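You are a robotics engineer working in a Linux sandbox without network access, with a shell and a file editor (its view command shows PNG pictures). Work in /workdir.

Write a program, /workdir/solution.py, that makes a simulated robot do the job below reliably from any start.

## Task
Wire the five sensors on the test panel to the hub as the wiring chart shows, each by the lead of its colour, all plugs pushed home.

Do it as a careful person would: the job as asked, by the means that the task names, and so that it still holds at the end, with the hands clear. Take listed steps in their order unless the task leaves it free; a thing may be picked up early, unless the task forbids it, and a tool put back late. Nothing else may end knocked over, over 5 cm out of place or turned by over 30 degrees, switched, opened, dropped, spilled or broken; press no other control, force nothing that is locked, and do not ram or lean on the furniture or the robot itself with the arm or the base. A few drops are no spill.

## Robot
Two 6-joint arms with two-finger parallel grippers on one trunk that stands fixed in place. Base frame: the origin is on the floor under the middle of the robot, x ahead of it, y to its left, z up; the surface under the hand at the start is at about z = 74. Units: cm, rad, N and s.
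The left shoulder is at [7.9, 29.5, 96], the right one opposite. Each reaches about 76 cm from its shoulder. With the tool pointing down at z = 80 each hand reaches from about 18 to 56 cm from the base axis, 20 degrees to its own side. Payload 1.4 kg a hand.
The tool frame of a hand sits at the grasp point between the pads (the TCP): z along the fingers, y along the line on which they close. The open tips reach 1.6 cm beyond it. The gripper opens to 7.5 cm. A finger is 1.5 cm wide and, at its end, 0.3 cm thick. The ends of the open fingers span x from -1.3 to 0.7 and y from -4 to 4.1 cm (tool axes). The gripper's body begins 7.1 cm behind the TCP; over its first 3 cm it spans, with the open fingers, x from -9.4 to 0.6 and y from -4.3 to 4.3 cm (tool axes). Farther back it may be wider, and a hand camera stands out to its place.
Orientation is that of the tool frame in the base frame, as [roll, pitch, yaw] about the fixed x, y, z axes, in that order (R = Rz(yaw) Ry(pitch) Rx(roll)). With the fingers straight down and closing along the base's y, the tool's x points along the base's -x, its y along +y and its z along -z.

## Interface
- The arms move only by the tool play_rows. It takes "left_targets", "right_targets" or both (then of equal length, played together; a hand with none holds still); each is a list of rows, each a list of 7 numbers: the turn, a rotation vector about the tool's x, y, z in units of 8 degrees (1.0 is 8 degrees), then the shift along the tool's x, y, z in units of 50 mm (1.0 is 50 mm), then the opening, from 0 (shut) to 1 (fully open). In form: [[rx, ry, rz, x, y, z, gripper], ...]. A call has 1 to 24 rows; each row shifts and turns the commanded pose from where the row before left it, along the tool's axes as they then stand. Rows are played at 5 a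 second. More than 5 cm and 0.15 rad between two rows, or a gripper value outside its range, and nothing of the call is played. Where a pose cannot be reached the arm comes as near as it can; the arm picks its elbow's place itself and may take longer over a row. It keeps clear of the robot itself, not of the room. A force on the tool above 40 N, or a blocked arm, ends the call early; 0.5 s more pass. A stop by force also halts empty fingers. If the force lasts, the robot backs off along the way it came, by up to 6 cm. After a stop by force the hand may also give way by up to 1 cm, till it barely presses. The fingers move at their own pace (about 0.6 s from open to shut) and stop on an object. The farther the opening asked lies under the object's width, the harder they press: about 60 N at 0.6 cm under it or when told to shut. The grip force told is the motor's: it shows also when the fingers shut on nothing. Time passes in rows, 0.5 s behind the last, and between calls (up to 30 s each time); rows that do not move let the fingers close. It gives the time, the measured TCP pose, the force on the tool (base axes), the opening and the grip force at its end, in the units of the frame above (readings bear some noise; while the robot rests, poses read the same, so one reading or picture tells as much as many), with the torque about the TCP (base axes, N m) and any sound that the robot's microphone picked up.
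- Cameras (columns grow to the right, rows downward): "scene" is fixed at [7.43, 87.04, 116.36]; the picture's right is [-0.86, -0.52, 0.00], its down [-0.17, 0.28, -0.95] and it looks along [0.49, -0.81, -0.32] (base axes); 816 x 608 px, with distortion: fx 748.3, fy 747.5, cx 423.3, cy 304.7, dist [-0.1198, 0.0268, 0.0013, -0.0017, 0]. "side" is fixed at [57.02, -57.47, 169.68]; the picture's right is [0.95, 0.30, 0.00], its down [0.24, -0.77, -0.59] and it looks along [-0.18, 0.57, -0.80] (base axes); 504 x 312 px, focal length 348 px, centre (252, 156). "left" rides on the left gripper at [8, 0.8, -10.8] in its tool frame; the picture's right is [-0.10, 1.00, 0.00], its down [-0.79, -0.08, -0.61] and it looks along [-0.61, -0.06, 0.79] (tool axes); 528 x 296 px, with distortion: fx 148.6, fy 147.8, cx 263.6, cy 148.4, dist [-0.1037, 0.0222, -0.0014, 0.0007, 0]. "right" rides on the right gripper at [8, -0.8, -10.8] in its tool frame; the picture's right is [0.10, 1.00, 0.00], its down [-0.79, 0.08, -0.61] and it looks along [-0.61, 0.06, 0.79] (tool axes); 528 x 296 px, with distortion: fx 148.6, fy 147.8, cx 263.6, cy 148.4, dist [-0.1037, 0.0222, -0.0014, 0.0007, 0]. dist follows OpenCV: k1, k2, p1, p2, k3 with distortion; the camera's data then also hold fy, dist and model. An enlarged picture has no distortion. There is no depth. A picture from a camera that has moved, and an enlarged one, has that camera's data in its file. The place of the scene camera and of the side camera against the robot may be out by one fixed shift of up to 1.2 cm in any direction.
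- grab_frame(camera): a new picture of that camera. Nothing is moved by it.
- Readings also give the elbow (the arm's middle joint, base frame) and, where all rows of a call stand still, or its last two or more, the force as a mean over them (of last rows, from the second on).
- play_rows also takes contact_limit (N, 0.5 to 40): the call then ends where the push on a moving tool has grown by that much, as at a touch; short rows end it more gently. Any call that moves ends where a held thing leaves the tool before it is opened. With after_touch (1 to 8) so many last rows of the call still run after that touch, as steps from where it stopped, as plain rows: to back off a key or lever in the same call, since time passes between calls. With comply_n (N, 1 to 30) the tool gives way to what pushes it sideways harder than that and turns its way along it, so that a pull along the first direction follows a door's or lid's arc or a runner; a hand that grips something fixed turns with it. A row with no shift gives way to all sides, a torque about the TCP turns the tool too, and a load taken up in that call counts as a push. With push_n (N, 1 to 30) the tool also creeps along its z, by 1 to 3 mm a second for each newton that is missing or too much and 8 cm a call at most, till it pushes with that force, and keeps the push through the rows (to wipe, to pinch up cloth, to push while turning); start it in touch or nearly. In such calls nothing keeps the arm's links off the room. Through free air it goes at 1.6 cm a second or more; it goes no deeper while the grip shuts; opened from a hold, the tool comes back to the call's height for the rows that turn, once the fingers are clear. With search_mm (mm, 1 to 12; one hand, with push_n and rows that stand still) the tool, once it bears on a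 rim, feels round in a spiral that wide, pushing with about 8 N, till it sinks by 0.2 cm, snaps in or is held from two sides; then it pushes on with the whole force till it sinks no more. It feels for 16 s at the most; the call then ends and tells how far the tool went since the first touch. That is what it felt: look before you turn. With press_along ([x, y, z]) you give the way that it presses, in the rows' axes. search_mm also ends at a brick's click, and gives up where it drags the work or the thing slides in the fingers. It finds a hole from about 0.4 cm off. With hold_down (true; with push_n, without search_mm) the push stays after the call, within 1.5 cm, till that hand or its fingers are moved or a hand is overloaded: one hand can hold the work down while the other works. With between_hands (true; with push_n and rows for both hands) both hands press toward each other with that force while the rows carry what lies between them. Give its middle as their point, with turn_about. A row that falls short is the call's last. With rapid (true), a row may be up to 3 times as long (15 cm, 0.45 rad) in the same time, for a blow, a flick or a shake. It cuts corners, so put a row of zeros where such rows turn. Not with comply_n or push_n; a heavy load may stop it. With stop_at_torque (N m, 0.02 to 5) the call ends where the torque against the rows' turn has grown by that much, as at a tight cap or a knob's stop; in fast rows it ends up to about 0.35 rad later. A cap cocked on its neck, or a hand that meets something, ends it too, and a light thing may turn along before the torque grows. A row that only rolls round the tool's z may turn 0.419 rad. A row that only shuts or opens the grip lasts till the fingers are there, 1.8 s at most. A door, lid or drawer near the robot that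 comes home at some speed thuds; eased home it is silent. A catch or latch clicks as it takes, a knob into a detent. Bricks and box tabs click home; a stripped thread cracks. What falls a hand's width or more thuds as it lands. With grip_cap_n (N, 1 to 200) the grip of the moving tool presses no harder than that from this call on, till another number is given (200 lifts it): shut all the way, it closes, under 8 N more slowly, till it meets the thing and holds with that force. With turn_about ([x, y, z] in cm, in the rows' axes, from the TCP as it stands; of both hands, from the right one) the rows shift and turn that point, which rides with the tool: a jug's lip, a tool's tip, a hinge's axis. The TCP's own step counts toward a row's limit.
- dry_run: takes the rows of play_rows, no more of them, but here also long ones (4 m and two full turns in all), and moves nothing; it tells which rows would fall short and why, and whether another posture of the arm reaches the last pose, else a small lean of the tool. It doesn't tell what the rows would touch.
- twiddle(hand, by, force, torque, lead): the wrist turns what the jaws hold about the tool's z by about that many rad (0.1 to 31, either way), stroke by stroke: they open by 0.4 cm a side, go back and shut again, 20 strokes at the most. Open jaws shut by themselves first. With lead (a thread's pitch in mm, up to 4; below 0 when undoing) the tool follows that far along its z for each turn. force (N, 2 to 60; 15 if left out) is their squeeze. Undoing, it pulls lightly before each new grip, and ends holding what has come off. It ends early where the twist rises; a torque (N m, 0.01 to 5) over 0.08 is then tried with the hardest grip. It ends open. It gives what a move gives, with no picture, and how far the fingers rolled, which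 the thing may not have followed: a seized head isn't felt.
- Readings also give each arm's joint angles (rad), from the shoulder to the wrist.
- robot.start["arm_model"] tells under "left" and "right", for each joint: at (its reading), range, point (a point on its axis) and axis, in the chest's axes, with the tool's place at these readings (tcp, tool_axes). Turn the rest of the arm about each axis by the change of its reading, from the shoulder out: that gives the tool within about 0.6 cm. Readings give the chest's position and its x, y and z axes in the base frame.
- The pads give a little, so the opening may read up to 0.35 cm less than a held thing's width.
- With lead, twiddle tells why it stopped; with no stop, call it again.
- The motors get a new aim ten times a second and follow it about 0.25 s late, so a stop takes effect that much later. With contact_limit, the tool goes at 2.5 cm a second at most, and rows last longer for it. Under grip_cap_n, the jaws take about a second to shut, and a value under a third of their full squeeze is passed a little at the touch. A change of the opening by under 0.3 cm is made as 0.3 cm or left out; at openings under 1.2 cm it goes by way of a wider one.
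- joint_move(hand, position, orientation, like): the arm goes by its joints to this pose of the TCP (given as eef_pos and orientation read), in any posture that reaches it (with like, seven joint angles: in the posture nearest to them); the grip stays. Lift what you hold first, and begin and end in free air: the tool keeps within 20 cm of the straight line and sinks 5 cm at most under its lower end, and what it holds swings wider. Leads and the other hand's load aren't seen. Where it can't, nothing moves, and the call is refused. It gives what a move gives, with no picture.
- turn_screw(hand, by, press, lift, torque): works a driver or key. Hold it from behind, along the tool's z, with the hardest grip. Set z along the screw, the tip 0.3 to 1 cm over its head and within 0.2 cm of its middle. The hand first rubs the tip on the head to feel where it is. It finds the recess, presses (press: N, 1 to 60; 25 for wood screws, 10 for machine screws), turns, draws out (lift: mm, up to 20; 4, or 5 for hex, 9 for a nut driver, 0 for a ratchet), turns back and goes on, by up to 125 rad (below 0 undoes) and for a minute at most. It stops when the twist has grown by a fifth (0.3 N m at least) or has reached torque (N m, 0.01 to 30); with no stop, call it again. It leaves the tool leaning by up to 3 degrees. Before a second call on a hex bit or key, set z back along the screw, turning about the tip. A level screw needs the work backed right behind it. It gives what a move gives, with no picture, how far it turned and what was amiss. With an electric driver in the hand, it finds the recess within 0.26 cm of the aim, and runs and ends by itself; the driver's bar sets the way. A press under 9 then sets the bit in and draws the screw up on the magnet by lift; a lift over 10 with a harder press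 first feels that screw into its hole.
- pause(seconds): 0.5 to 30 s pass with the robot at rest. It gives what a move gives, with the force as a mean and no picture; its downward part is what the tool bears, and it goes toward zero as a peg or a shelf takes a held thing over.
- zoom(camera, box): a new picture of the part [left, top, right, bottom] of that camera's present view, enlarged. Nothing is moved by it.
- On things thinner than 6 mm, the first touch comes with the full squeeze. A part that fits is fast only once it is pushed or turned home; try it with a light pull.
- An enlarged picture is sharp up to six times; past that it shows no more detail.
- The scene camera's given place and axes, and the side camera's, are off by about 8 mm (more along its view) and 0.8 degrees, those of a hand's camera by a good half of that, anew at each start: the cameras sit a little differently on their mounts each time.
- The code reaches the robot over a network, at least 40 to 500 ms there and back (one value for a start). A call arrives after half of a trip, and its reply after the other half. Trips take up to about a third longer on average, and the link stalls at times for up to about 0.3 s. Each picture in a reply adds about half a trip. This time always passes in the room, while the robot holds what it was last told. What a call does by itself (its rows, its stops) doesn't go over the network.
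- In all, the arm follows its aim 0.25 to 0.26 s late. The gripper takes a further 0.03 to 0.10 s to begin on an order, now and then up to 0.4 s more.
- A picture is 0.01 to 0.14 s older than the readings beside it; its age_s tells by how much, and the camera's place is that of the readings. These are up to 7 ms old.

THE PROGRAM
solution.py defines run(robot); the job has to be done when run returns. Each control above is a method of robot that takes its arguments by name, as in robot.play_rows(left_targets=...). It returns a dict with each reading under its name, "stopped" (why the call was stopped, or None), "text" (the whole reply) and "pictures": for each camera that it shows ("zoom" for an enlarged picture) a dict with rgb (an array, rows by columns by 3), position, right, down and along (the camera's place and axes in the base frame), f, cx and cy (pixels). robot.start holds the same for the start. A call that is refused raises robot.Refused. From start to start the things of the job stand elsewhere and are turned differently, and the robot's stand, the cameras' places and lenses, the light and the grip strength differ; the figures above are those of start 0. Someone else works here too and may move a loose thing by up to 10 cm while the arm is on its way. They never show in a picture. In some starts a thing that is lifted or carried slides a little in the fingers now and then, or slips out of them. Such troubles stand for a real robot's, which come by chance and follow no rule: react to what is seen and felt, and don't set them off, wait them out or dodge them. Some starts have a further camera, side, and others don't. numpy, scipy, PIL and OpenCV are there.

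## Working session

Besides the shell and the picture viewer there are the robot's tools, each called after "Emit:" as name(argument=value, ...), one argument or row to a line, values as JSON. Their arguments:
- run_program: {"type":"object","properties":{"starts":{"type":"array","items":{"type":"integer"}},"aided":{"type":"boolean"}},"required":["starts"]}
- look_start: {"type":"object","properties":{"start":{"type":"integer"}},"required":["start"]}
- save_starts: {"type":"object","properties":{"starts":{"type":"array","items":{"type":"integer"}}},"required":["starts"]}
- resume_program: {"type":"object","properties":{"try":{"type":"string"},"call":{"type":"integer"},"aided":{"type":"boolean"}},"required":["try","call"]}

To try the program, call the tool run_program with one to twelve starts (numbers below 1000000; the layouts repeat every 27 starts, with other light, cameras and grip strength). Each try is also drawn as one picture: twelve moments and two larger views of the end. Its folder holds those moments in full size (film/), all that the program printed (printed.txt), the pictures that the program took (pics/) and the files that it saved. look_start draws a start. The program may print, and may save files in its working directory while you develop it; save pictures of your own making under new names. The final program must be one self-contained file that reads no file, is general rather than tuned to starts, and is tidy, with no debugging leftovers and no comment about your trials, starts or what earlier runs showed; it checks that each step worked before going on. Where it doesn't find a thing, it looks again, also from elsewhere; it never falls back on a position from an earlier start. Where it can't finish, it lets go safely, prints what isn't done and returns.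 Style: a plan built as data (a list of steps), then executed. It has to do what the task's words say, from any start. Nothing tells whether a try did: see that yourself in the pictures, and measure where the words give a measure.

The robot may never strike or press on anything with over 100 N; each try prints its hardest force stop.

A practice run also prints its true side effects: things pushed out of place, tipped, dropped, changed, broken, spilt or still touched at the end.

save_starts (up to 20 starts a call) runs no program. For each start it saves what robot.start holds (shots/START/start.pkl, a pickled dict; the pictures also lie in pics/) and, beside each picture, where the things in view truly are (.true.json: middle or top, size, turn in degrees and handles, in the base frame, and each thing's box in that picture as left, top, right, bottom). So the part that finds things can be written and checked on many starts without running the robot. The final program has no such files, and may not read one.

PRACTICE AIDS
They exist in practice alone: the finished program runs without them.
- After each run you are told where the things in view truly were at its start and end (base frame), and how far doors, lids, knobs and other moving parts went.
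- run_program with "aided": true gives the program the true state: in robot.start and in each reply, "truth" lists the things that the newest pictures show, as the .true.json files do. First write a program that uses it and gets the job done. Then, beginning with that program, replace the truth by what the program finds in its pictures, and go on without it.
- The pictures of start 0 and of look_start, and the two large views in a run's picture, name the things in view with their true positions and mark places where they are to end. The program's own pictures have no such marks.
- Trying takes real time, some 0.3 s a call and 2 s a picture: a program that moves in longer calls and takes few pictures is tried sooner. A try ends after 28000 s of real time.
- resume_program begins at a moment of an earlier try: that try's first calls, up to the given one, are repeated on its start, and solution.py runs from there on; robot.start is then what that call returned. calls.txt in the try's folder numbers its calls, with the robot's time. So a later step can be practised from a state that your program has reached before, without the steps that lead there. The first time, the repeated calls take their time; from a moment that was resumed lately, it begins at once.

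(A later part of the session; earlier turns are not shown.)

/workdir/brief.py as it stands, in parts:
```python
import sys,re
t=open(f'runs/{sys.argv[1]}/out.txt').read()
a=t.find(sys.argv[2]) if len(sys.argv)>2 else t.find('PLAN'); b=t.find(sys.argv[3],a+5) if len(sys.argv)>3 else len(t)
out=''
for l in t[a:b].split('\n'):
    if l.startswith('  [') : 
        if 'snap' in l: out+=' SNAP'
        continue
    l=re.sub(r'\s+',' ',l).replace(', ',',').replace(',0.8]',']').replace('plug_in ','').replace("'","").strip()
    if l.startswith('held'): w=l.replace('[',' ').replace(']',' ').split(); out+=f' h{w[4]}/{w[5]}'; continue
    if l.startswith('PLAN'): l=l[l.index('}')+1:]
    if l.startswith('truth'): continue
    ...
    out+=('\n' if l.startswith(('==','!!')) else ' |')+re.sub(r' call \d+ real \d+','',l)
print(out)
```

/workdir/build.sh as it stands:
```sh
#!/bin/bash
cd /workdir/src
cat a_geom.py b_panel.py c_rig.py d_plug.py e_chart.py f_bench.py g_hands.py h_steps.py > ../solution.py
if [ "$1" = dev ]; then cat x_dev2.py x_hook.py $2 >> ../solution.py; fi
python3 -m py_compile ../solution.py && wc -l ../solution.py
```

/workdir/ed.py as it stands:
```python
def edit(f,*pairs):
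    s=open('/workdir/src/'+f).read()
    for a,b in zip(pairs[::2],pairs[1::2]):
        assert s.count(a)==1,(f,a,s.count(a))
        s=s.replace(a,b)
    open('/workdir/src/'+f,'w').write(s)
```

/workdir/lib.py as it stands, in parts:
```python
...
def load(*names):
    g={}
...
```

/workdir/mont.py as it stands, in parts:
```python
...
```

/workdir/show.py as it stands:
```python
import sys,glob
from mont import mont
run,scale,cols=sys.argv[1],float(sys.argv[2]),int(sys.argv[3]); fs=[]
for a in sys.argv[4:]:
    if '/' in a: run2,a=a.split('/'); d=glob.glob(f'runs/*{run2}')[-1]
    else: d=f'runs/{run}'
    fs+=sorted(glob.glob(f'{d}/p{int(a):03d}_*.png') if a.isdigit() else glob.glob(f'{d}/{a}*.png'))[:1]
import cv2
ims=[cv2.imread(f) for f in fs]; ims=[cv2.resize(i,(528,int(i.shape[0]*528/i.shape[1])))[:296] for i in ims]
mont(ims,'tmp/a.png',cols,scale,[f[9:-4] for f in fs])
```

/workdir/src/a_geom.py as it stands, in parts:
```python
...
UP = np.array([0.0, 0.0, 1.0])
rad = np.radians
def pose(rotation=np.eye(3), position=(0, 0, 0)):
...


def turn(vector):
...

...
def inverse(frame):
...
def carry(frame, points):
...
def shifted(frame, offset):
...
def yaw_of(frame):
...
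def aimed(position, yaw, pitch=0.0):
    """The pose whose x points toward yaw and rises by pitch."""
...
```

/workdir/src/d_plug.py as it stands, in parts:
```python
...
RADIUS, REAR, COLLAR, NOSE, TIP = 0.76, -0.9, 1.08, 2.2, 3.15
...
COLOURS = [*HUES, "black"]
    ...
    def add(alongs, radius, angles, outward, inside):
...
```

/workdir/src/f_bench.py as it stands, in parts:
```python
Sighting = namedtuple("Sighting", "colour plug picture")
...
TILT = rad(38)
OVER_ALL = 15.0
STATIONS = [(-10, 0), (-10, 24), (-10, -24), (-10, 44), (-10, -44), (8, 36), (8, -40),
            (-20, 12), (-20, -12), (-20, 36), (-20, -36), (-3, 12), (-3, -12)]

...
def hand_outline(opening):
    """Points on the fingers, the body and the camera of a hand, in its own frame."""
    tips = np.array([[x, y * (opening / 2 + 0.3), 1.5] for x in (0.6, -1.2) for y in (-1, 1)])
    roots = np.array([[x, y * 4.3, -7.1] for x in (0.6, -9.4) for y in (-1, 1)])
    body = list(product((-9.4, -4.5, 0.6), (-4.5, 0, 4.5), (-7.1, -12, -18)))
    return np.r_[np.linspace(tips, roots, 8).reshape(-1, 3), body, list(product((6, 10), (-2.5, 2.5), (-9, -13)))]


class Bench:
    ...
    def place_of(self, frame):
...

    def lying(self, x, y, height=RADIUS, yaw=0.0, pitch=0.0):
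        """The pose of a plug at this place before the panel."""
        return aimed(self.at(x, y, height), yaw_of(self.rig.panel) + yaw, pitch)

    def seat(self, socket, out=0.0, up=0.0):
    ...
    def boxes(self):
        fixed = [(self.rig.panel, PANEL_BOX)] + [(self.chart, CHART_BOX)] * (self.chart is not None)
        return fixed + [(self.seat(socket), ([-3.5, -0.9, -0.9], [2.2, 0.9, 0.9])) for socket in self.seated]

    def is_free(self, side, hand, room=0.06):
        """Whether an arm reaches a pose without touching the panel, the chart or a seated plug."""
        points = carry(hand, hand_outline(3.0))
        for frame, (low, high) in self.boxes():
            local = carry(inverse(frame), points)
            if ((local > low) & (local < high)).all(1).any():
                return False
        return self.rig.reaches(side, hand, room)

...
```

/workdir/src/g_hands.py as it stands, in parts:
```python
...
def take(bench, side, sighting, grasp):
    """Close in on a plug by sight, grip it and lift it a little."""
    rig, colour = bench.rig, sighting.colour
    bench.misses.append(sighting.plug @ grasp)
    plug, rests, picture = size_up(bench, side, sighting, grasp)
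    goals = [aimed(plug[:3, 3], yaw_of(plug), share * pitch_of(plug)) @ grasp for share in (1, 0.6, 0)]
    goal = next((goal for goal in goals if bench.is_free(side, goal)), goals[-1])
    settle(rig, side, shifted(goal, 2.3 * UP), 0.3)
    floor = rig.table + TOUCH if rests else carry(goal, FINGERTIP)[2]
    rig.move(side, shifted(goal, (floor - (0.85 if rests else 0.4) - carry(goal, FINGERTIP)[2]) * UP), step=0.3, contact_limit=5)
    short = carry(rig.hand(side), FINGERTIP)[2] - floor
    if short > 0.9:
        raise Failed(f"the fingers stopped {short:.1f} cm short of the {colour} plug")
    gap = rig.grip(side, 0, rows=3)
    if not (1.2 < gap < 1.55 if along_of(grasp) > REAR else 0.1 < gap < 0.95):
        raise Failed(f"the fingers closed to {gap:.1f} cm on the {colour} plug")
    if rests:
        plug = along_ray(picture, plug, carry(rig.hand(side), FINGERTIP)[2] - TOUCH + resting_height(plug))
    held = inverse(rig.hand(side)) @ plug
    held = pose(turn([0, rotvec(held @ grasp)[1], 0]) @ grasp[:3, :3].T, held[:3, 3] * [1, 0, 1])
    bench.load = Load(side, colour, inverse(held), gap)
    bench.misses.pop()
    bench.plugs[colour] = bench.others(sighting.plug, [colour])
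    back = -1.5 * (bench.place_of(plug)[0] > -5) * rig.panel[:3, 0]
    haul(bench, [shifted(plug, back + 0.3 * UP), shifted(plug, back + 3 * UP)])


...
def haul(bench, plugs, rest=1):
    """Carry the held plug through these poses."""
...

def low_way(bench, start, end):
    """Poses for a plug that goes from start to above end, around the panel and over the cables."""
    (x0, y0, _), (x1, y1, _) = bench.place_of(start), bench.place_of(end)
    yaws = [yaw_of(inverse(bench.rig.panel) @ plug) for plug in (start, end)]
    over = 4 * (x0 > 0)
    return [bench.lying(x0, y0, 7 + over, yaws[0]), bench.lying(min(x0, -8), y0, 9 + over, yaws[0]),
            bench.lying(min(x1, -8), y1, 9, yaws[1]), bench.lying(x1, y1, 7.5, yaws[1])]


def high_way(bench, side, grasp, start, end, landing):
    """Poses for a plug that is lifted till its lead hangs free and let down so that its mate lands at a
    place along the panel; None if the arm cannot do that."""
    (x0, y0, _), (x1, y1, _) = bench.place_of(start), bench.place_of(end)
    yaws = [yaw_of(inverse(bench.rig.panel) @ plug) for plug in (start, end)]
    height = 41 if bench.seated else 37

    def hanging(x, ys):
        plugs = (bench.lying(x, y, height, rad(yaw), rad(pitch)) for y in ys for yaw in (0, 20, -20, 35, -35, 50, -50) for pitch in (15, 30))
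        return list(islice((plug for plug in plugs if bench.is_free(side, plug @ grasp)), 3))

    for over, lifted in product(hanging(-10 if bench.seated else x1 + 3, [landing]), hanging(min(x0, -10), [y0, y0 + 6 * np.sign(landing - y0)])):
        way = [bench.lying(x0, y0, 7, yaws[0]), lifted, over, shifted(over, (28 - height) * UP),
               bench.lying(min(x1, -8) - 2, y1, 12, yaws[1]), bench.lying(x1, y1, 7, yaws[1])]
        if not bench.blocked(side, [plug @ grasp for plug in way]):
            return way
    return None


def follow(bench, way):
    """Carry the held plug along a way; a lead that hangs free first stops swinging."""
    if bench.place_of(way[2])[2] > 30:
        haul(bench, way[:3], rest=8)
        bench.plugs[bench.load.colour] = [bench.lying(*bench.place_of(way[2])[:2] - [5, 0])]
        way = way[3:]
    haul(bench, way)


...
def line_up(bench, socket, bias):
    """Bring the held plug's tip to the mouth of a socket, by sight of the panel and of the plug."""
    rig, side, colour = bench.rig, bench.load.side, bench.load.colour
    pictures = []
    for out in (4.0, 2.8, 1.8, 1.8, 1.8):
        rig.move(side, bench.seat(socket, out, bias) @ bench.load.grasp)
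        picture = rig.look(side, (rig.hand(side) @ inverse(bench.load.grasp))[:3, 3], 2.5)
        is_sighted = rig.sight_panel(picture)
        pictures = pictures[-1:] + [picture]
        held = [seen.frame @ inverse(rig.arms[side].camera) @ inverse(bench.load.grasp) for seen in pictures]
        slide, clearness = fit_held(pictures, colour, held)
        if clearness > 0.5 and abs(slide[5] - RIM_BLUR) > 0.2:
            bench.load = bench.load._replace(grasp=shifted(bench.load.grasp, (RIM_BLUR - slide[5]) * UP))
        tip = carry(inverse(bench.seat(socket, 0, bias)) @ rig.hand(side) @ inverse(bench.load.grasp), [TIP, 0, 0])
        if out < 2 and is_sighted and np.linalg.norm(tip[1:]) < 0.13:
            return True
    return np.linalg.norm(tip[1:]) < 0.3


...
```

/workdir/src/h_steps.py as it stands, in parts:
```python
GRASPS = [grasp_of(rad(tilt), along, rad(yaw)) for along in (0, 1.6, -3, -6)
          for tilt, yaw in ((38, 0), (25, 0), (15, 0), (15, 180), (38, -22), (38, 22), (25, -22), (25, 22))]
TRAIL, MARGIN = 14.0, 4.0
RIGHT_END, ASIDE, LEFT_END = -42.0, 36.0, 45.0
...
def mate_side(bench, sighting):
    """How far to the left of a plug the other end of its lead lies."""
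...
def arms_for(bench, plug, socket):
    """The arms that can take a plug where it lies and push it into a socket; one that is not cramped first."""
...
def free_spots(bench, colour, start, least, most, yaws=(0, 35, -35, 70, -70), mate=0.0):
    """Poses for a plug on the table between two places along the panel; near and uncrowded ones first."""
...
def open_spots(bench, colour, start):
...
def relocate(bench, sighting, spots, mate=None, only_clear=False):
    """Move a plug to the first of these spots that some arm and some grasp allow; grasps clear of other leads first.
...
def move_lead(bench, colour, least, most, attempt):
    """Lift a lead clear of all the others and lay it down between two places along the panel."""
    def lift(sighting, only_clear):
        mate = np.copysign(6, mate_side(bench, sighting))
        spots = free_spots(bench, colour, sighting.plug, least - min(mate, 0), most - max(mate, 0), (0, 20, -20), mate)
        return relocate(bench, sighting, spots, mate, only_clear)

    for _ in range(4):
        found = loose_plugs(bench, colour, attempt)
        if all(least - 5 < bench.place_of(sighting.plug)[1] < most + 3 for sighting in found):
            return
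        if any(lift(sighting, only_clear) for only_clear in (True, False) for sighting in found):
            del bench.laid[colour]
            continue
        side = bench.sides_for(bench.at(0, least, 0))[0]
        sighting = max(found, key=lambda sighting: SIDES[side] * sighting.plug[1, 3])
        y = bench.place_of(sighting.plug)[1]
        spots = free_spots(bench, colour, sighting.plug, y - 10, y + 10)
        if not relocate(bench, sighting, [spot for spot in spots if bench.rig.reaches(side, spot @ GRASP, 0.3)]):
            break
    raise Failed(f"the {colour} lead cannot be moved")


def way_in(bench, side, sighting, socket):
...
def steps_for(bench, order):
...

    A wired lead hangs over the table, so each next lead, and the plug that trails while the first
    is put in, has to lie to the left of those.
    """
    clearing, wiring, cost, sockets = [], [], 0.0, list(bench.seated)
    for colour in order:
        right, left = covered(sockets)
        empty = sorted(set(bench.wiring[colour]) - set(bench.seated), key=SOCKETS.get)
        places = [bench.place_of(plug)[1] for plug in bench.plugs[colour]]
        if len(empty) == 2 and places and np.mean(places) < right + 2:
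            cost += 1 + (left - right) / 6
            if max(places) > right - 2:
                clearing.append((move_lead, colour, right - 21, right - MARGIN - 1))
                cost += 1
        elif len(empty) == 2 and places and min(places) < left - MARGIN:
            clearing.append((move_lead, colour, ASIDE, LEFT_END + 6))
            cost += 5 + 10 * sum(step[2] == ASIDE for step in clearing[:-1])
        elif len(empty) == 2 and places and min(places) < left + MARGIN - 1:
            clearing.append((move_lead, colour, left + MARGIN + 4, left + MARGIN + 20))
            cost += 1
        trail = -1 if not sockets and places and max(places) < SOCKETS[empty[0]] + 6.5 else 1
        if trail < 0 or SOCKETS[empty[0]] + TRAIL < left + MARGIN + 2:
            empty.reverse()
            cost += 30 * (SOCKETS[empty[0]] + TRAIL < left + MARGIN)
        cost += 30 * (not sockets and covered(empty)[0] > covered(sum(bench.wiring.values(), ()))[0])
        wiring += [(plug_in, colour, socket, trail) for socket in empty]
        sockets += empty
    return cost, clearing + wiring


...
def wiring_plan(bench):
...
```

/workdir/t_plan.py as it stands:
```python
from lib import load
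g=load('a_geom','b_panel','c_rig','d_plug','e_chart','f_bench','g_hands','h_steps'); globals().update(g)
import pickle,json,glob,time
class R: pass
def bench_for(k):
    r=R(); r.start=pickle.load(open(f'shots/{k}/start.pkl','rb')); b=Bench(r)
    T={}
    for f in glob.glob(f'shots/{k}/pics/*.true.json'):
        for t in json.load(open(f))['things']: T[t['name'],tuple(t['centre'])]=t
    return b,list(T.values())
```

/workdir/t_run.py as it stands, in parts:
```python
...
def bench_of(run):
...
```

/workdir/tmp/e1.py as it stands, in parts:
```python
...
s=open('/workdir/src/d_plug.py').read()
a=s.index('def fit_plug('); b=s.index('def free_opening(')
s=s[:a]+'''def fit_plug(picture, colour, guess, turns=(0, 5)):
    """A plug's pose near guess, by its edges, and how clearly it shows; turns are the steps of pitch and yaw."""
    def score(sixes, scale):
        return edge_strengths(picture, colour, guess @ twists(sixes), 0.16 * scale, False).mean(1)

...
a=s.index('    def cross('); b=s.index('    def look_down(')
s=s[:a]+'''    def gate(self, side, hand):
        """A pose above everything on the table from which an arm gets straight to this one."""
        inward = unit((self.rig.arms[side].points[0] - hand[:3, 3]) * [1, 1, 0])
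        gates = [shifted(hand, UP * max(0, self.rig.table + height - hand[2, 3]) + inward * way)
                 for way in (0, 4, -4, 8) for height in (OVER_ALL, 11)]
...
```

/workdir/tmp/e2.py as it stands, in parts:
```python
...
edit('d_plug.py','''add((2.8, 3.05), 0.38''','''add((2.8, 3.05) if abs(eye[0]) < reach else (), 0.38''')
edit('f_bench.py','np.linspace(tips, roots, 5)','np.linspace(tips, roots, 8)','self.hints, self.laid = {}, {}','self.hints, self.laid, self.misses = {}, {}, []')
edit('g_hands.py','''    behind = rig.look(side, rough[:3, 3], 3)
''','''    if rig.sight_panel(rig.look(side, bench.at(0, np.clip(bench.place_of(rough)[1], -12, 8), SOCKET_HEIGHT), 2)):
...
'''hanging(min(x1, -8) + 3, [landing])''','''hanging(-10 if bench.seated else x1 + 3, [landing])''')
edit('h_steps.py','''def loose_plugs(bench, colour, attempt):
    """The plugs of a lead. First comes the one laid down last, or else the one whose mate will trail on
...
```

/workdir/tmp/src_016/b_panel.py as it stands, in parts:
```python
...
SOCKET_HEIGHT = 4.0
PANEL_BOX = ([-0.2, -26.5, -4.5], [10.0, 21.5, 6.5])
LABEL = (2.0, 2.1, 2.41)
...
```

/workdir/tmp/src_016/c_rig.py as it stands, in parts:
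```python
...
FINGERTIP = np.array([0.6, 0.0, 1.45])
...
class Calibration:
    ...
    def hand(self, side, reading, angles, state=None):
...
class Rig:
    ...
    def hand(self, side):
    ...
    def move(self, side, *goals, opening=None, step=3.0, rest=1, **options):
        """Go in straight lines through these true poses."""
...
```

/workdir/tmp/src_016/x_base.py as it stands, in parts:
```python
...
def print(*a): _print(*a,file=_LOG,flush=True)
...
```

```bash
cd /workdir; for r in 116 121 123 127 128; do echo "--- $r"; python3 brief.py 020_start$r | sed -E 's/\|depth[^|]*//g' | grep -B1 -A1 "FAILED" | cut -c1-620; done; grep -B3 -A2 "limit at 40" runs/020_start116/out.txt | cut -c1-200; grep -A12 "== calibrate right 0" runs/020_start121/out.txt | cut -c1-150 | head -8
```

```text
--- 116
--- 121
== move_lead yellow 36.0 51.0 0 |saw 34 [([-5.2,-0.4],7),([-4.4,-6.0],8)] |placed 39 [0.06 0. 0. ] p0 c0.68 None
!! FAILED the fingers stopped 1.2 cm short of the yellow plug
== move_lead yellow 36.0 51.0 1 |saw 40 [([-5.3,-0.4],8),([-4.5,-6.0],7)] |placed 45 [ 0.13 -0.08 0. ] p0 c0.69 None |took left [16] 3.0 [ 0.03 0. -0.09] p-0 |put ([-8.0,36.0],0) |saw 46 [([-8.9,38.4],-20),([-7.9,36.1],1)]
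--- 123
== green C 1 0 |saw 115 [([-9.0,24.4],54)] |placed 119 [ 0.06 -0.12 0. ] p0 c0.71 None |took left [0] 3.0 [-0.08 0. -0.07] p-0 h0.12/0.67 h0.1/0.68 h0.1/0.69 h0.08/0.67 h0.1/0.67 |L 0.0 [-1.77 0.14 -0.21] h0.12/0.66 h0.12/0.65 h0.1/0.65 h0.1/0.69 h0.1/0.70 |L 0.2 [-1.8 0.12 0.16] h0.1/0.65 h0.12/0.65 h0.08/0.66 h0.1/0.69 |L -0.2 [-1.63 0.03 -0.15]
!! FAILED the green plug did not snap into C |put ([-8.0,18.0],-2)
== green C 1 1 |saw 134 [([-7.4,17.6],37)] |placed 138 [-0.19 -0.05 0.35] p-8 c0.66 None |took left [0] 3.0 [0.06 0. 0.28] p0 h0.08/0.62 h0.05/0.63 h0.05/0.66 |L 0.0 [-1.92 -0.01 -0.08] SNAP
--- 127
== green C 1 0 |saw 108 [([-7.3,22.1],43)] |placed 112 [ 0.25 -0. 0. ] p0 c0.65 None
!! FAILED the fingers stopped 1.1 cm short of the green plug
== green C 1 1 |saw 113 [([-7.3,22.0],43)] |placed 117 [ 0.19 -0.08 0. ] p0 c0.69 None |took left [2] 3.0 [-0.1 0. -0.07] p0 |put ([-11.0,18.0,0.7],1) |saw 118 [([-10.2,18.1],45)] |placed 122 [ 0.19 -0.08 0. ] p0 c0.66 None |took right [0] 3.0 [-0.22 0. -0.07] p0 h0.12/0.70 h0.18/0.70 h0.2/0.71 |L 0.0 [-1.83 -0.06 0.08] SNAP
--- 128
== yellow 2 1 0 |saw 135 [([-7.6,33.7],44)] |NO SIGHT 138 |placed 139 [-0.13 -0.04 0. ] p0 c0.71 None |took left [0] 3.0 [-0.04 0. -0.07] p0 h0.23/0.73 h0.25/0.75 h0.25/0.77 h0.23/0.76 h0.23/0.74 |lined False 0.0 [-1.94 0.18 -0.33] h0.2/0.78 h0.2/0.76 |NO SIGHT 147 h0.23/0.74 h0.2/0.75 h0.23/0.75 |lined False 0.2 [-1.87 0.09 -0.15] h0.23/0.80 h0.23/0.78 h0.23/0.77 h0.23/0.77 h0.23/0.76 |lined False -0.2 [-1.98 -0.04 -0.54]
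!! FAILED the yellow plug did not snap into 2 |put ([-8.0,23.0],0)
== yellow 2 1 1 |saw 155 [([-6.0,23.9],25)] |placed 159 [ 0.06 -0.16 0. ] p0 c0.68 None |took left [0] 3.0 [-0.17 0. -0.07] p0 h0.08/0.74 h0.18/0.74 h0.2/0.73 |NO SIGHT 163 h0.12/0.72 |NO SIGHT 164 h0.1/0.73 |L 0.0 [-1.84 -0.1 -0.17] SNAP
   held 54 [-0.22 -0.13  0.28] 0.40
   lined True 0.0 [-1.82  0.04 -0.05]
  [115 t=153.4 play_rows r n=5 ] [45.39, -25.64, 78.67] F=[-10.0, 0.7, 7.5] gap=1.4  
  [116 t=155.8 play_rows r n=20 ] [46.18, -25.57, 78.7] F=[2.9, 1.1, -5.8] gap=1.36 stopped in row 9 (right hand): the force on the tool passed its limit at 40 N (the readings are from after the stop)
  [117 t=157.9 play_rows r n=2 ] [46.16, -25.48, 78.68] F=[0.11, 0.24, -0.53] gap=2.36  ['stops so far: 1, the hardest at 40 N']
  [118 t=159.3 play_rows r n=4 ] [46.16, -25.58, 85.75] F=[-0.1, 0.0, -0.2] gap=2.36  ['stops so far: 1, the hardest at 40 N']
== calibrate right 0 call 16 real 49
  [17 t=28.2 play_rows r n=5 ] [33.62, -33.99, 90.02] F=[0.4, -0.3, 0.6] gap=7.5  
  [18 t=29.8 play_rows r n=3 ] [33.62, -34.0, 90.02] F=[-0.75, -0.04, -0.15] gap=7.5  
  [20 t=32.3 play_rows r n=3 ] [33.7, -33.99, 90.0] F=[-0.67, -0.02, -0.36] gap=4.6  
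  [22 t=34.7 play_rows r n=3 ] [33.79, -33.97, 90.02] F=[-0.67, -0.14, -0.24] gap=1.8  
!! FAILED the right camera does not show its fingertips clearly
== calibrate right 1 call 23 real 68
  [24 t=37.0 play_rows r n=3 ] [32.17, -36.86, 89.9] F=[-0.3, -0.4, -0.1] gap=1.8  
```

```bash
cd /workdir; grep -B6 "FAILED the fingers" runs/020_start121/out.txt | cut -c1-200;  grep -B6 "FAILED the fingers" runs/020_start127/out.txt | cut -c1-200; grep -B42 "FAILED the yellow" runs/020_start128/out.txt | cut -c1-90 | grep -v held; python3 show.py 020_start128 1.2 2 143 149 020_start127/112 020_start121/10
```

```text
  [68 t=108.8 play_rows r n=12 ] [27.27, -41.63, 95.64] F=[0.24, -0.06, -0.09] gap=2.4  
  [69 t=113.0 play_rows l n=16 ] [42.35, -1.55, 85.32] F=[-0.2, 0.8, -0.1] gap=3.0  
  [71 t=115.9 play_rows l n=6 ] [44.38, -13.41, 82.84] F=[1.3, -1.0, 0.8] gap=3.0  
   placed 39 yellow [0.06 0.   0.  ] pitch 0 clear 0.68  None
  [74 t=119.1 play_rows l n=3 ] [44.23, -13.42, 77.91] F=[0.1, -0.7, 0.3] gap=3.0  
  [75 t=120.9 play_rows l n=11 {'contact_limit': 5}] [44.21, -13.34, 77.13] F=[-0.3, 0.2, -0.5] gap=3.0 stopped in row 4 (left hand): the force on the tool changed by as much as was asked; the command
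!! FAILED the fingers stopped 1.2 cm short of the yellow plug
  [281 t=460.4 play_rows l n=10 ] [29.54, 42.32, 95.93] F=[0.63, 0.81, 0.71] gap=2.37  ['stops so far: 6']
  [282 t=465.1 play_rows r n=19 ] [46.26, 19.27, 83.54] F=[-0.3, -1.0, 0.5] gap=2.98  ['stops so far: 6']
  [284 t=466.9 play_rows r n=2 ] [46.25, 19.34, 82.93] F=[-0.5, -0.5, -0.7] gap=2.98  ['stops so far: 6']
   placed 112 green [ 0.25 -0.    0.  ] pitch 0 clear 0.65  None
  [287 t=469.7 play_rows r n=3 ] [46.4, 20.0, 78.35] F=[0.2, -0.6, 0.1] gap=2.98  ['stops so far: 6']
  [288 t=471.7 play_rows r n=12 {'contact_limit': 5}] [46.38, 19.86, 77.32] F=[-0.9, -1.3, 0.4] gap=2.98 stopped in row 6 (right hand): the force on the tool changed by as much as was asked; the comma
!! FAILED the fingers stopped 1.1 cm short of the green plug
  [362 t=525.2 play_rows l n=4 ] [45.39, 30.45, 78.64] F=[0.3, -0.1, 0.4] gap=1.39  ['stop
   took left [0] open 3.0 [-0.04  0.   -0.07] pitch 0
  [363 t=529.4 play_rows l n=17 ] [47.01, 0.44, 83.87] F=[-0.9, -0.1, 0.3] gap=1.39  ['sto
  [364 t=530.8 play_rows l n=3 ] [47.12, 0.05, 79.83] F=[0.3, 0.9, 1.1] gap=1.39  ['stops 
  [366 t=532.4 play_rows l n=2 ] [47.72, 0.12, 79.39] F=[-0.4, -0.2, -0.2] gap=1.39  ['sto
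  [368 t=534.3 play_rows l n=2 ] [49.17, 0.22, 79.47] F=[-0.1, 0.1, -0.6] gap=1.39  ['stop
  [370 t=536.0 pause r n=0 {'seconds': 0.5}] [29.22, -42.39, 96.02] F=[0.06, 0.13, 0.07] g
  [372 t=537.5 play_rows l n=2 ] [49.14, 0.21, 79.54] F=[2.1, -1.4, -1.7] gap=1.39  ['stop
  [374 t=539.2 play_rows l n=2 ] [48.96, 0.38, 79.38] F=[-0.1, 0.0, -0.1] gap=1.39  ['stop
   lined False 0.0 [-1.94  0.18 -0.33]
  [376 t=541.1 play_rows l n=2 ] [47.65, 0.19, 79.45] F=[2.6, -1.7, -1.0] gap=1.39  ['stop
  [377 t=542.2 play_rows l n=2 ] [46.7, 0.25, 79.7] F=[1.5, 0.0, -0.4] gap=1.39  ['stops s
  [379 t=543.8 play_rows l n=2 ] [47.9, -0.33, 80.58] F=[-0.3, 0.5, -0.4] gap=1.39  ['stop
  [381 t=545.4 play_rows l n=2 ] [49.1, 0.59, 79.45] F=[-1.5, 1.2, 1.5] gap=1.39  ['stops 
   NO SIGHT 147
  [383 t=547.2 play_rows l n=2 ] [49.13, 0.29, 79.63] F=[-0.7, -1.2, -0.3] gap=1.39  ['sto
  [385 t=548.9 play_rows l n=2 ] [49.03, 0.29, 79.54] F=[0.1, -0.7, -0.6] gap=1.39  ['stop
   lined False 0.2 [-1.87  0.09 -0.15]
  [387 t=550.6 play_rows l n=2 ] [47.72, 0.15, 79.61] F=[0.6, 0.1, 1.0] gap=1.39  ['stops 
  [388 t=551.8 play_rows l n=2 ] [46.76, 0.04, 79.45] F=[0.8, -1.3, 0.2] gap=1.39  ['stops
  [390 t=553.4 play_rows l n=2 ] [47.89, -0.19, 80.16] F=[-0.6, 1.2, 1.1] gap=1.39  ['stop
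  [392 t=555.0 pause r n=0 {'seconds': 0.5}] [29.23, -42.4, 96.03] F=[-0.12, 0.21, -0.15] 
  [394 t=556.6 play_rows l n=2 ] [48.91, 0.26, 79.01] F=[-1.3, 1.4, -0.4] gap=1.39  ['stop
  [396 t=558.3 play_rows l n=2 ] [49.05, 0.3, 79.2] F=[-0.6, 0.7, -1.1] gap=1.39  ['stops 
  [398 t=559.9 play_rows l n=2 ] [49.03, 0.35, 79.17] F=[0.2, -0.7, -0.9] gap=1.39  ['stop
   lined False -0.2 [-1.98 -0.04 -0.54]
  [400 t=561.4 play_rows l n=2 ] [48.01, 0.58, 79.61] F=[1.0, -1.1, -0.1] gap=1.39  ['stop
!! FAILED the yellow plug did not snap into 2
```

View /workdir/tmp/a.png

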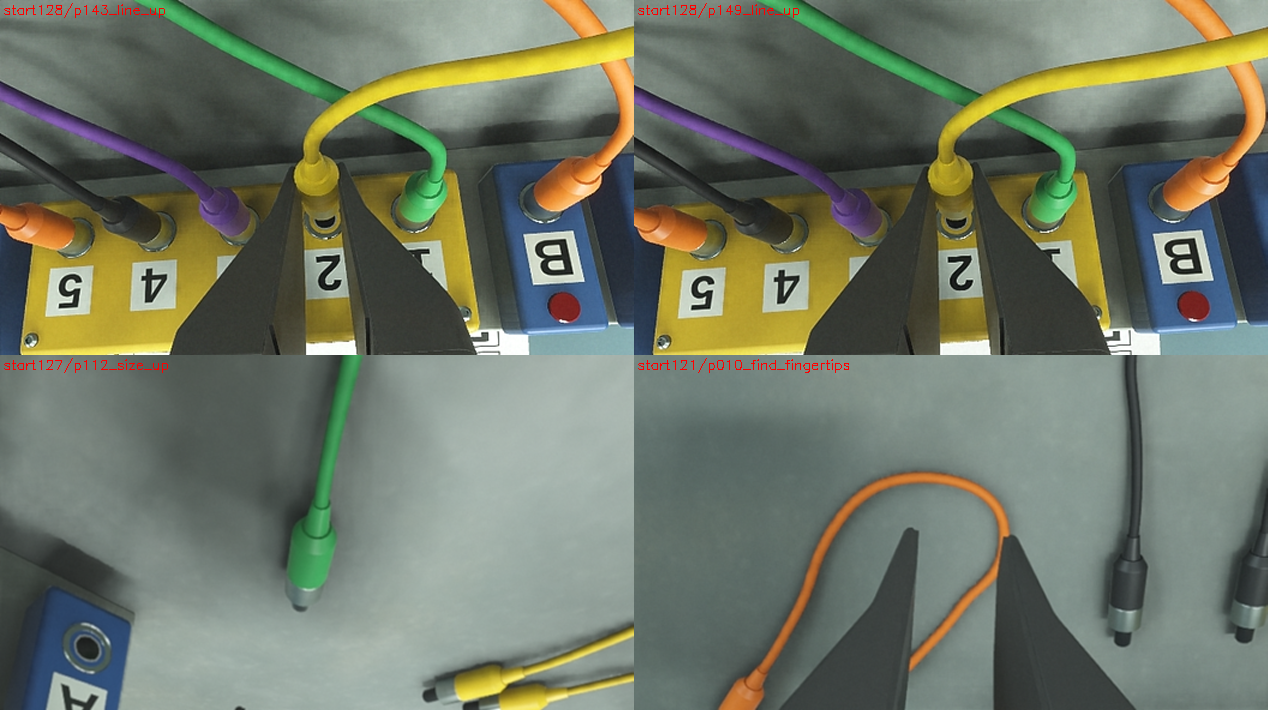

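```bash
cd /workdir; python3 - <<'E'
from ed import edit
edit('b_panel.py', "PANEL_BOX = ([-0.2, -26.5, -4.5], [10.0, 21.5, 6.5])", "PANEL_BOX = ([-0.2, -26.7, -4.5], [5.0, 21.7, 6.5])")
edit('f_bench.py',
"OVER_ALL = 15.0\n", "OVER_ALL = 15.0\nTRUNK_BOX = ([-30.0, -40.0, 0.0], [13.5, 40.0, 130.0])\n",
"""    body = list(product((-9.4, -4.5, 0.6), (-4.5, 0, 4.5), (-7.1, -12, -18)))
    return np.r_[np.linspace(tips, roots, 8).reshape(-1, 3), body, list(product((6, 10), (-2.5, 2.5), (-9, -13)))]""",
"""    body = list(product((-9.4, -6, -2.7, 0.6), (-4.5, 0, 4.5), (-7.1, -10.5, -14, -18)))
    camera = [*product((6, 10), (-2.5, 2.5), (-9, -13)), (3.3, 0, -14)]
    return np.r_[np.linspace(tips, roots, 8).reshape(-1, 3), body, camera]""",
"fixed = [(self.rig.panel, PANEL_BOX)] + [", "fixed = [(np.eye(4), TRUNK_BOX), (self.rig.panel, PANEL_BOX)] + [",
"without touching the panel, the chart or a seated plug.", "without touching the trunk, the panel, the chart or a seated plug.")
edit('g_hands.py',
"""    rig.move(side, shifted(goal, (floor - (0.85 if rests else 0.4) - carry(goal, FINGERTIP)[2]) * UP), step=0.3, contact_limit=5)
    short = carry(rig.hand(side), FINGERTIP)[2] - floor
""",
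"""    goal = shifted(goal, (floor - (0.85 if rests else 0.4) - carry(goal, FINGERTIP)[2]) * UP)
    for limit in (5, 8):
        rig.move(side, goal, step=0.3, contact_limit=limit)
        short = carry(rig.hand(side), FINGERTIP)[2] - floor
        if short < 0.35:
            break
""",
'''def low_way(bench, start, end):
    """Poses for a plug that goes from start to above end, around the panel and over the cables."""
    (x0, y0, _), (x1, y1, _) = bench.place_of(start), bench.place_of(end)
    yaws = [yaw_of(inverse(bench.rig.panel) @ plug) for plug in (start, end)]
    over = 4 * (x0 > 0)
    return [bench.lying(x0, y0, 7 + over, yaws[0]), bench.lying(min(x0, -8), y0, 9 + over, yaws[0]),
            bench.lying(min(x1, -8), y1, 9, yaws[1]), bench.lying(x1, y1, 7.5, yaws[1])]
''',
'''def is_behind(bench, plug):
    x, y, _ = bench.place_of(plug)
    return x > 0 and PANEL_BOX[0][1] - 4 < y < PANEL_BOX[1][1] + 4


def way_out(bench, plug):
    """Poses that lift a plug off the table; from behind the panel it then comes out sideways."""
    x, y, _, yaw = *bench.place_of(plug), bench.yaw_of(plug)
    return [bench.lying(x, y, 7, yaw)] + [bench.lying(x, np.copysign(38.5, y) - 2.5, 11, yaw)] * is_behind(bench, plug)


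def low_way(bench, start, end):
    """Poses for a plug that goes from start to above end, around the panel and over the cables."""
    way, yaw = way_out(bench, start), bench.yaw_of(end)
    (x0, y0, _), (x1, y1, _) = bench.place_of(way[-1]), bench.place_of(end)
    if x0 > 0:
        way.append(bench.lying(x0, y0, 11, bench.yaw_of(start)))
    return way + [bench.lying(min(x0, -8), y0, 13 if x0 > 0 else 9, bench.yaw_of(start)),
                  bench.lying(min(x1, -8), y1, 9, yaw), bench.lying(x1, y1, 7.5, yaw)]
''',
'''    (x0, y0, _), (x1, y1, _) = bench.place_of(start), bench.place_of(end)
    yaws = [yaw_of(inverse(bench.rig.panel) @ plug) for plug in (start, end)]
    height = 41 if bench.seated else 37
''',
'''    out, height = way_out(bench, start), 41 if bench.seated else 37
    (x0, y0, _), (x1, y1, _) = bench.place_of(out[-1]), bench.place_of(end)
''',
'''        way = [bench.lying(x0, y0, 7, yaws[0]), lifted, over, shifted(over, (28 - height) * UP),
               bench.lying(min(x1, -8) - 2, y1, 12, yaws[1]), bench.lying(x1, y1, 7, yaws[1])]
''',
'''        way = [*out, lifted, over, shifted(over, (28 - height) * UP),
               bench.lying(min(x1, -8) - 2, y1, 12, bench.yaw_of(end)), bench.lying(x1, y1, 7, bench.yaw_of(end))]
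''',
'''    if bench.place_of(way[2])[2] > 30:
        haul(bench, way[:3], rest=8)
        bench.plugs[bench.load.colour] = [bench.lying(*bench.place_of(way[2])[:2] - [5, 0])]
        way = way[3:]
''',
'''    hanging = [k for k, plug in enumerate(way) if bench.place_of(plug)[2] > 30]
    for last in hanging[-1:]:
        haul(bench, way[:last + 1], rest=8)
        bench.plugs[bench.load.colour] = [bench.lying(*bench.place_of(way[last])[:2] - [5, 0])]
        way = way[last + 1:]
''',
'''    rig, side, colour = bench.rig, bench.load.side, bench.load.colour
    pictures = []
    for out in (4.0, 2.8, 1.8, 1.8, 1.8):
        rig.move(side, bench.seat(socket, out, bias) @ bench.load.grasp)
        picture''',
'''    rig, side, colour = bench.rig, bench.load.side, bench.load.colour

    def off_axis():
        tip = carry(inverse(bench.seat(socket, 0, bias)) @ rig.hand(side) @ inverse(bench.load.grasp), [TIP, 0, 0])
        return np.linalg.norm(tip[1:])

    pictures = []
    for out, tries in ((4.0, 1), (2.8, 1), (1.8, 3), (1.8, 3), (1.8, 4)):
        for _ in range(tries):
            rig.move(side, bench.seat(socket, out, bias) @ bench.load.grasp)
            if off_axis() < 0.11:
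                break
        picture''',
'''        tip = carry(inverse(bench.seat(socket, 0, bias)) @ rig.hand(side) @ inverse(bench.load.grasp), [TIP, 0, 0])
        if out < 2 and is_sighted and np.linalg.norm(tip[1:]) < 0.13:
            return True
    return np.linalg.norm(tip[1:]) < 0.3
''',
'''        if out < 2 and is_sighted and off_axis() < 0.13:
            return True
    return off_axis() < 0.35
''')
edit('f_bench.py', '''    def lying(self,''', '''    def yaw_of(self, frame):
        return yaw_of(inverse(self.rig.panel) @ frame)

    def lying(self,''')
edit('h_steps.py',
"if all(least - 5 < bench.place_of(sighting.plug)[1] < most + 3 for sighting in found):",
"if all(least - 5 < bench.place_of(plug)[1] < most + 3 and not is_behind(bench, plug) for _, plug, _ in found):",
"""        elif len(empty) == 2 and places and min(places) < left + MARGIN - 1:
""", """        elif len(empty) == 2 and places and (min(places) < left + MARGIN - 1 or any(is_behind(bench, plug) for plug in bench.plugs[colour])):
""")
E
cat t_plan2.py
```

```text
from t_plan import *
import t_plan
np.set_printoptions(precision=1,suppress=True,linewidth=170)
L=pickle.load(open('tmp/lay.pkl','rb'))
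for k in range(27):
    b,T=bench_for(k); v=L[k]
    P={c:[t for t in T if t['name']==c+' plug'] for c in COLOURS}
    y=min([-12.5,-7.5,-2.5,2.5,7.5],key=lambda y:abs(y-v[1])); x=min([48.9,53.9],key=lambda x:abs(x+1.5-v[0]))
    b.rig.calibration.mean[:4]=[x,y,78,0]
    b.wiring=dict(yellow=('A','2'),orange=('B','5'),green=('C','1'),purple=('D','3'),black=('P','4'))
    for c in COLOURS: b.plugs[c]=[aimed(t['centre'],rad((t['yaw']+180)%180-90)) for t in P[c]]
    print(k,x,y,' '.join(s[1][:3]+(s[2] if s[0].__name__=='plug_in' else '>%.0f..%.0f'%s[2:]) for s in wiring_plan(b)))
```

```bash
cd /workdir; cat > t_plan5.py <<'E'
from t_run import *
L=pickle.load(open('tmp/lay.pkl','rb'))
b0,_=bench_of('020_start133')
g['opening_for']=lambda s,gr:3.0
g['take']=lambda b,side,s,gr: print('     take',side,[k for k,x in enumerate(GRASPS) if np.allclose(x,gr)],b.place_of(s.plug)[:2].round(),end='')
g['follow']=lambda b,way: print(' way',[b.place_of(p).round().astype(int).tolist() for p in way])
g['put_down']=lambda b,s: None
for k in map(int,sys.argv[1:]) if sys.argv[1:] else range(27):
    b,T=bench_for(k); v=L[k]
    P={c:[t for t in T if t['name']==c+' plug'] for c in COLOURS}
    y=min([-12.5,-7.5,-2.5,2.5,7.5],key=lambda y:abs(y-v[1])); x=min([48.9,53.9],key=lambda x:abs(x+1.5-v[0]))
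    b.rig.calibration.mean[:4]=[x,y,78,0]
    C=[t for t in T if t['name']=='wiring chart']
    if C:
        R0=pose(turn([0,0,rad(C[0]['yaw']+88)]),C[0]['centre'])@inverse(pose(position=[73.6,-13.7,87.3])); b.chart=R0@b0.chart
    b.wiring=dict(yellow=('A','2'),orange=('B','5'),green=('C','1'),purple=('D','3'),black=('P','4'))
    for c in COLOURS:
        b.plugs[c]=[]
        for t in P[c]:
            if all(np.linalg.norm(t['centre']-q[:3,3])>1 for q in b.plugs[c]): b.plugs[c].append(aimed(t['centre'],rad((t['yaw']+180)%180-90)))
    plan=wiring_plan(b)
    print(k,x,y,bool(C),' '.join(s[1][:3]+(s[2] if s[0].__name__=='plug_in' else '>%.0f..%.0f'%s[2:]) for s in plan))
    done=set()
    for f,c,*a in plan:
        if c in done:
            if f is plug_in: b.seated[a[0]]=c
            continue
        done.add(c); S=[Sighting(c,p,None) for p in b.plugs[c]]
        if f is move_lead:
            def lift(s):
                mate=np.copysign(6,mate_side(b,s)); spots=free_spots(b,c,s.plug,a[0]-min(mate,0),a[1]-max(mate,0),(0,20,-20),mate)
                return relocate(b,s,spots,mate,True)
            if c!='yellow':
                if not any(lift(s) for s in sorted(S,key=lambda s:-mate_side(b,s))): print('   !! cannot lift',c)
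        else:
            S.sort(key=lambda s:-a[1]*mate_side(b,s))
            if not S: print('  no truth',c); b.seated[a[0]]=c; continue
            sides=arms_for(b,S[0].plug,a[0])
            if not any(way_in(b,sd,S[0],a[0]) for sd in sides):
                spots=open_spots(b,c,S[0].plug)[:150]; handy=[s for s in spots if arms_for(b,s,a[0])]
                print('   relocate',c)
                if not any(relocate(b,*m) for m in product(S,(handy,spots))): print('   !! stuck',c)
            b.seated[a[0]]=c
E
time python3 t_plan5.py 2>&1 | sed 's/blaP bla4 pur3 purD ora5 oraB gre1 greC yelA yel2/STD/' | cut -c1-190
```

```text
0 48.9 7.5 False yel>36..51 STD
Traceback (most recent call last):
  File "/workdir/t_plan5.py", line 39, in <module>
    if not any(way_in(b,sd,S[0],a[0]) for sd in sides):
           ~~~^^^^^^^^^^^^^^^^^^^^^^^^^^^^^^^^^^^^^^^^
  File "/workdir/t_plan5.py", line 39, in <genexpr>
    if not any(way_in(b,sd,S[0],a[0]) for sd in sides):
               ~~~~~~^^^^^^^^^^^^^^^^
  File "solution", line 1373, in way_in
  File "solution", line 1120, in low_way
  File "solution", line 1115, in way_out
TypeError: can't multiply sequence by non-int of type 'numpy.bool'
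real	0m0.752s
user	0m0.716s
sys	0m0.141s
```

```bash
cd /workdir; python3 - <<'E'
from ed import edit
edit('g_hands.py', """    return [bench.lying(x, y, 7, yaw)] + [bench.lying(x, np.copysign(38.5, y) - 2.5, 11, yaw)] * is_behind(bench, plug)
""", """    way = [bench.lying(x, y, 7, yaw)]
    return way + [bench.lying(x, 36 if y > 0 else -41, 11, yaw)] if is_behind(bench, plug) else way
""")
E
time python3 t_plan5.py 2>&1 | sed 's/blaP bla4 pur3 purD ora5 oraB gre1 greC yelA yel2/STD/' | cut -c1-190
```

```text
solution:1318: RuntimeWarning: invalid value encountered in scalar subtract
0 48.9 7.5 False yel>36..51 STD
   relocate green
     take left [12] [17. 27.] way [[17, 27, 7], [17, 27, 11], [-8, 27, 13], [-8, 28, 9], [-8, 28, 8]]
1 48.9 2.5 False yel>36..51 STD
   relocate purple
     take left [5] [-4.  0.] way [[-4, 0, 7], [-8, 0, 9], [-8, 1, 9], [-8, 1, 8]]
2 48.9 2.5 True yel>36..51 STD
3 53.9 2.5 False yel>36..51 STD
   relocate black
     take right [4] [ -3. -16.] way [[-3, -16, 7], [-8, -16, 9], [-8, -22, 9], [-8, -22, 8]]
   relocate orange
     take right [8] [  5. -30.] way [[5, -30, 7], [5, -41, 11], [5, -41, 11], [-8, -41, 13], [-8, -40, 9], [-8, -40, 8]]
4 48.9 -7.5 False bla>-inf..-inf pur>4..20 ora>-44..-28 yel>36..51 STD
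Traceback (most recent call last):
  File "/workdir/t_plan5.py", line 34, in <module>
    if not any(lift(s) for s in sorted(S,key=lambda s:-mate_side(b,s))): print('   !! cannot lift',c)
           ~~~^^^^^^^^^^^^^^^^^^^^^^^^^^^^^^^^^^^^^^^^^^^^^^^^^^^^^^^^^
  File "/workdir/t_plan5.py", line 34, in <genexpr>
    if not any(lift(s) for s in sorted(S,key=lambda s:-mate_side(b,s))): print('   !! cannot lift',c)
               ~~~~^^^
  File "/workdir/t_plan5.py", line 31, in lift
    mate=np.copysign(6,mate_side(b,s)); spots=free_spots(b,c,s.plug,a[0]-min(mate,0),a[1]-max(mate,0),(0,20,-20),mate)
                                              ~~~~~~~~~~^^^^^^^^^^^^^^^^^^^^^^^^^^^^^^^^^^^^^^^^^^^^^^^^^^^^^^^^^^^^^^
  File "solution", line 1318, in free_spots
  File "solution", line 1318, in <genexpr>
ValueError: arange: cannot compute length
real	0m4.973s
user	0m4.940s
sys	0m0.085s
```

```bash
cd /workdir; python3 - <<'E'
from ed import edit
edit('g_hands.py', "PANEL_BOX[0][1] - 4 < y < PANEL_BOX[1][1] + 4", "PANEL_BOX[0][1] - 2 < y < PANEL_BOX[1][1] + 2")
edit('h_steps.py', '''        places = [bench.place_of(plug)[1] for plug in bench.plugs[colour]]
        if len(empty) == 2 and places and np.mean(places) < right + 2:
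            cost += 1 + (left - right) / 6
            if max(places) > right - 2:
                clearing.append((move_lead, colour, right - 21, right - MARGIN - 1))
                cost += 1
        elif len(empty) == 2 and places and min(places) < left - MARGIN:
            clearing.append((move_lead, colour, ASIDE, LEFT_END + 6))
            cost += 5 + 10 * sum(step[2] == ASIDE for step in clearing[:-1])
        elif len(empty) == 2 and places and (min(places) < left + MARGIN - 1 or any(is_behind(bench, plug) for plug in bench.plugs[colour])):
            clearing.append((move_lead, colour, left + MARGIN + 4, left + MARGIN + 20))
            cost += 1
''', '''        places = [bench.place_of(plug)[1] for plug in bench.plugs[colour]]
        is_loose, behind = len(empty) == 2 and places, any(is_behind(bench, plug) for plug in bench.plugs[colour])
        if is_loose and np.mean(places) < right + 2:
            cost += 1 + (left - right) / 6
            if max(places) > right - 2 or behind:
                clearing.append((move_lead, colour, right - 21, right - MARGIN - 1))
                cost += 1
        elif is_loose and min(places) < left - MARGIN:
            clearing.append((move_lead, colour, ASIDE, LEFT_END + 6))
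            cost += 5 + 10 * sum(step[2] == ASIDE for step in clearing[:-1])
        elif is_loose and (min(places) < left + MARGIN - 1 or behind):
            least = max(left + MARGIN + 4, np.mean(places) - 8)
            clearing.append((move_lead, colour, least, least + 16))
            cost += 1
''')
import pickle; L=pickle.load(open('tmp/lay.pkl','rb')); print(L[4][:3])
E
grep -h "PLAN\|saw" runs/017_start4/out.txt | head -8 | cut -c1-250; python3 - <<'E'
import pickle,glob
P={}
for f in glob.glob('/workdir/runs/0[12]*_start*/p02[0-3]_*.pkl'):
    d=pickle.load(open(f,'rb'))
    if 'panel' in d: P[int(f.split('start')[1].split('/')[0])%27]=d['panel'][:2,3].round(1).tolist()
print(sorted(P.items())); pickle.dump(P,open('/workdir/tmp/panels.pkl','wb'))
E
```

```text
[ 5.27322729e+01 -8.10086988e+00  3.01295576e-02]
   saw 17 yellow [([-7.8, -5.8, 0.8], 11), ([-8.8, -0.8, 0.8], 13)]
   saw 17 green [([-6.6, 22.2, 0.8], -27), ([-3.9, 27.2, 0.8], -29)]
   saw 17 purple [([-4.1, 13.4, 0.8], -5), ([-4.9, 7.8, 0.8], -6)]
   saw 17 black [([-4.6, -10.9, 0.8], -28), ([-7.5, -15.7, 0.8], -26)]
   saw 27 orange [([-11.6, -23.6, 0.8], 27), ([-9.2, -28.7, 0.8], 27)]
PLAN {'yellow': ('A', '2'), 'orange': ('B', '5'), 'green': ('C', '1'), 'purple': ('D', '3'), 'black': ('P', '4')} [('move_lead', 'orange', -44.0, -28.0), ('move_lead', 'yellow', 36.0, 51.0), ('plug_in', 'black', 'P'), ('plug_in', 'black', '4'), ('plu
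   saw 30 orange [([-11.6, -23.8, 0.8], 27), ([-9.2, -28.9, 0.8], 28)]
   saw 35 orange [([-5.7, -32.9, 0.8], 0), ([-7.8, -38.9, 0.8], 2)]
[(0, [49.2, 7.1]), (1, [48.6, -2.4]), (2, [49.3, 3.3]), (3, [54.0, 7.8]), (4, [53.5, -6.2]), (5, [54.8, -1.7]), (6, [49.1, -9.5]), (7, [54.8, -8.5]), (8, [48.2, -1.1]), (9, [49.4, -7.4]), (10, [47.9, -2.8]), (11, [49.2, -8.8]), (12, [48.9, 2.2]), (13, [49.9, -7.2]), (14, [49.5, 2.5]), (15, [54.5, 6.8]), (16, [54.5, -12.1]), (17, [54.0, 7.6]), (18, [54.2, 1.1]), (19, [53.5, -2.4]), (20, [53.0, -2.5]), (21, [48.9, 2.9]), (22, [49.0, -12.4]), (23, [49.2, -7.8]), (24, [47.8, -7.8]), (25, [49.1, -2.7]), (26, [54.3, -7.3])]
```

```bash
cd /workdir; sed -i "s#tmp/lay.pkl#tmp/panels.pkl#; s#abs(x+1.5-v\[0\])#abs(x-v[0])#" t_plan5.py; time python3 t_plan5.py 2>&1 | sed 's/blaP bla4 pur3 purD ora5 oraB gre1 greC yelA yel2/STD/; s/ way .*//' | cut -c1-190;  python3 t_plan5.py 25
```

```text
0 48.9 7.5 False yel>36..51 STD
   relocate green
     take left [12] [17. 27.]
1 48.9 -2.5 False yel>36..51 STD
2 48.9 2.5 True yel>36..51 STD
3 53.9 7.5 False yel>36..51 STD
   relocate black
     take right [4] [ -3. -22.]
4 53.9 -7.5 False ora>-44..-28 yel>36..51 STD
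     take right [0] [ -8. -28.]
5 53.9 -2.5 False yel>36..51 STD
   relocate purple
     take right [16] [-2.  2.]
6 48.9 -7.5 False yel>36..51 STD
7 53.9 -7.5 False yel>36..51 STD
   relocate black
     take right [16] [ -2. -22.]
8 48.9 -2.5 False yel>36..51 STD
9 48.9 -7.5 False yel>36..51 STD
   relocate purple
     take left [16] [-2. 12.]
10 48.9 -2.5 True yel>36..51 STD
11 48.9 -7.5 True yel>36..51 STD
12 48.9 2.5 True yel>36..51 STD
13 48.9 -7.5 False yel>36..51 STD
14 48.9 2.5 True yel>36..51 STD
15 53.9 7.5 False yel>36..51 STD
16 53.9 -12.5 False yel>36..51 STD
17 53.9 7.5 False ora>-44..-28 yel>36..51 STD
     take right [0] [ -4. -29.]
18 53.9 2.5 False yel>36..51 STD
   relocate purple
     take left [16] [-2.  4.]
19 53.9 -2.5 False yel>36..51 STD
20 53.9 -2.5 False yel>36..51 STD
21 48.9 2.5 False yel>36..51 STD
22 48.9 -12.5 False ora>-44..-28 yel>36..51 STD
     take right [0] [ -7. -27.]
   relocate purple
     take right [4] [-3. 12.]
23 48.9 -7.5 True yel>36..51 STD
   relocate green
     take left [4] [-3. 21.]
24 48.9 -7.5 False yel>36..51 STD
25 48.9 -2.5 False gre>21..37 yel>36..51 STD
     take left [4] [16. 22.]
26 53.9 -7.5 False yel>36..51 STD
   relocate purple
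     take left [16] [-2.  9.]
25 48.9 -2.5 False gre>21..37 yel>36..51 blaP bla4 pur3 purD ora5 oraB gre1 greC yelA yel2
     take left [4] [16. 22.] way [[16, 22, 7], [16, 36, 11], [-10, 36, 37], [-5, 21, 37], [-5, 21, 28], [-10, 27, 12], [-8, 27, 7]]
real	0m13.680s
user	0m13.526s
sys	0m0.189s
```

```bash
cd /workdir; ./build.sh dev; rm -rf runs/00* runs/01[0-5]*
```

```text
1632 ../solution.py
```

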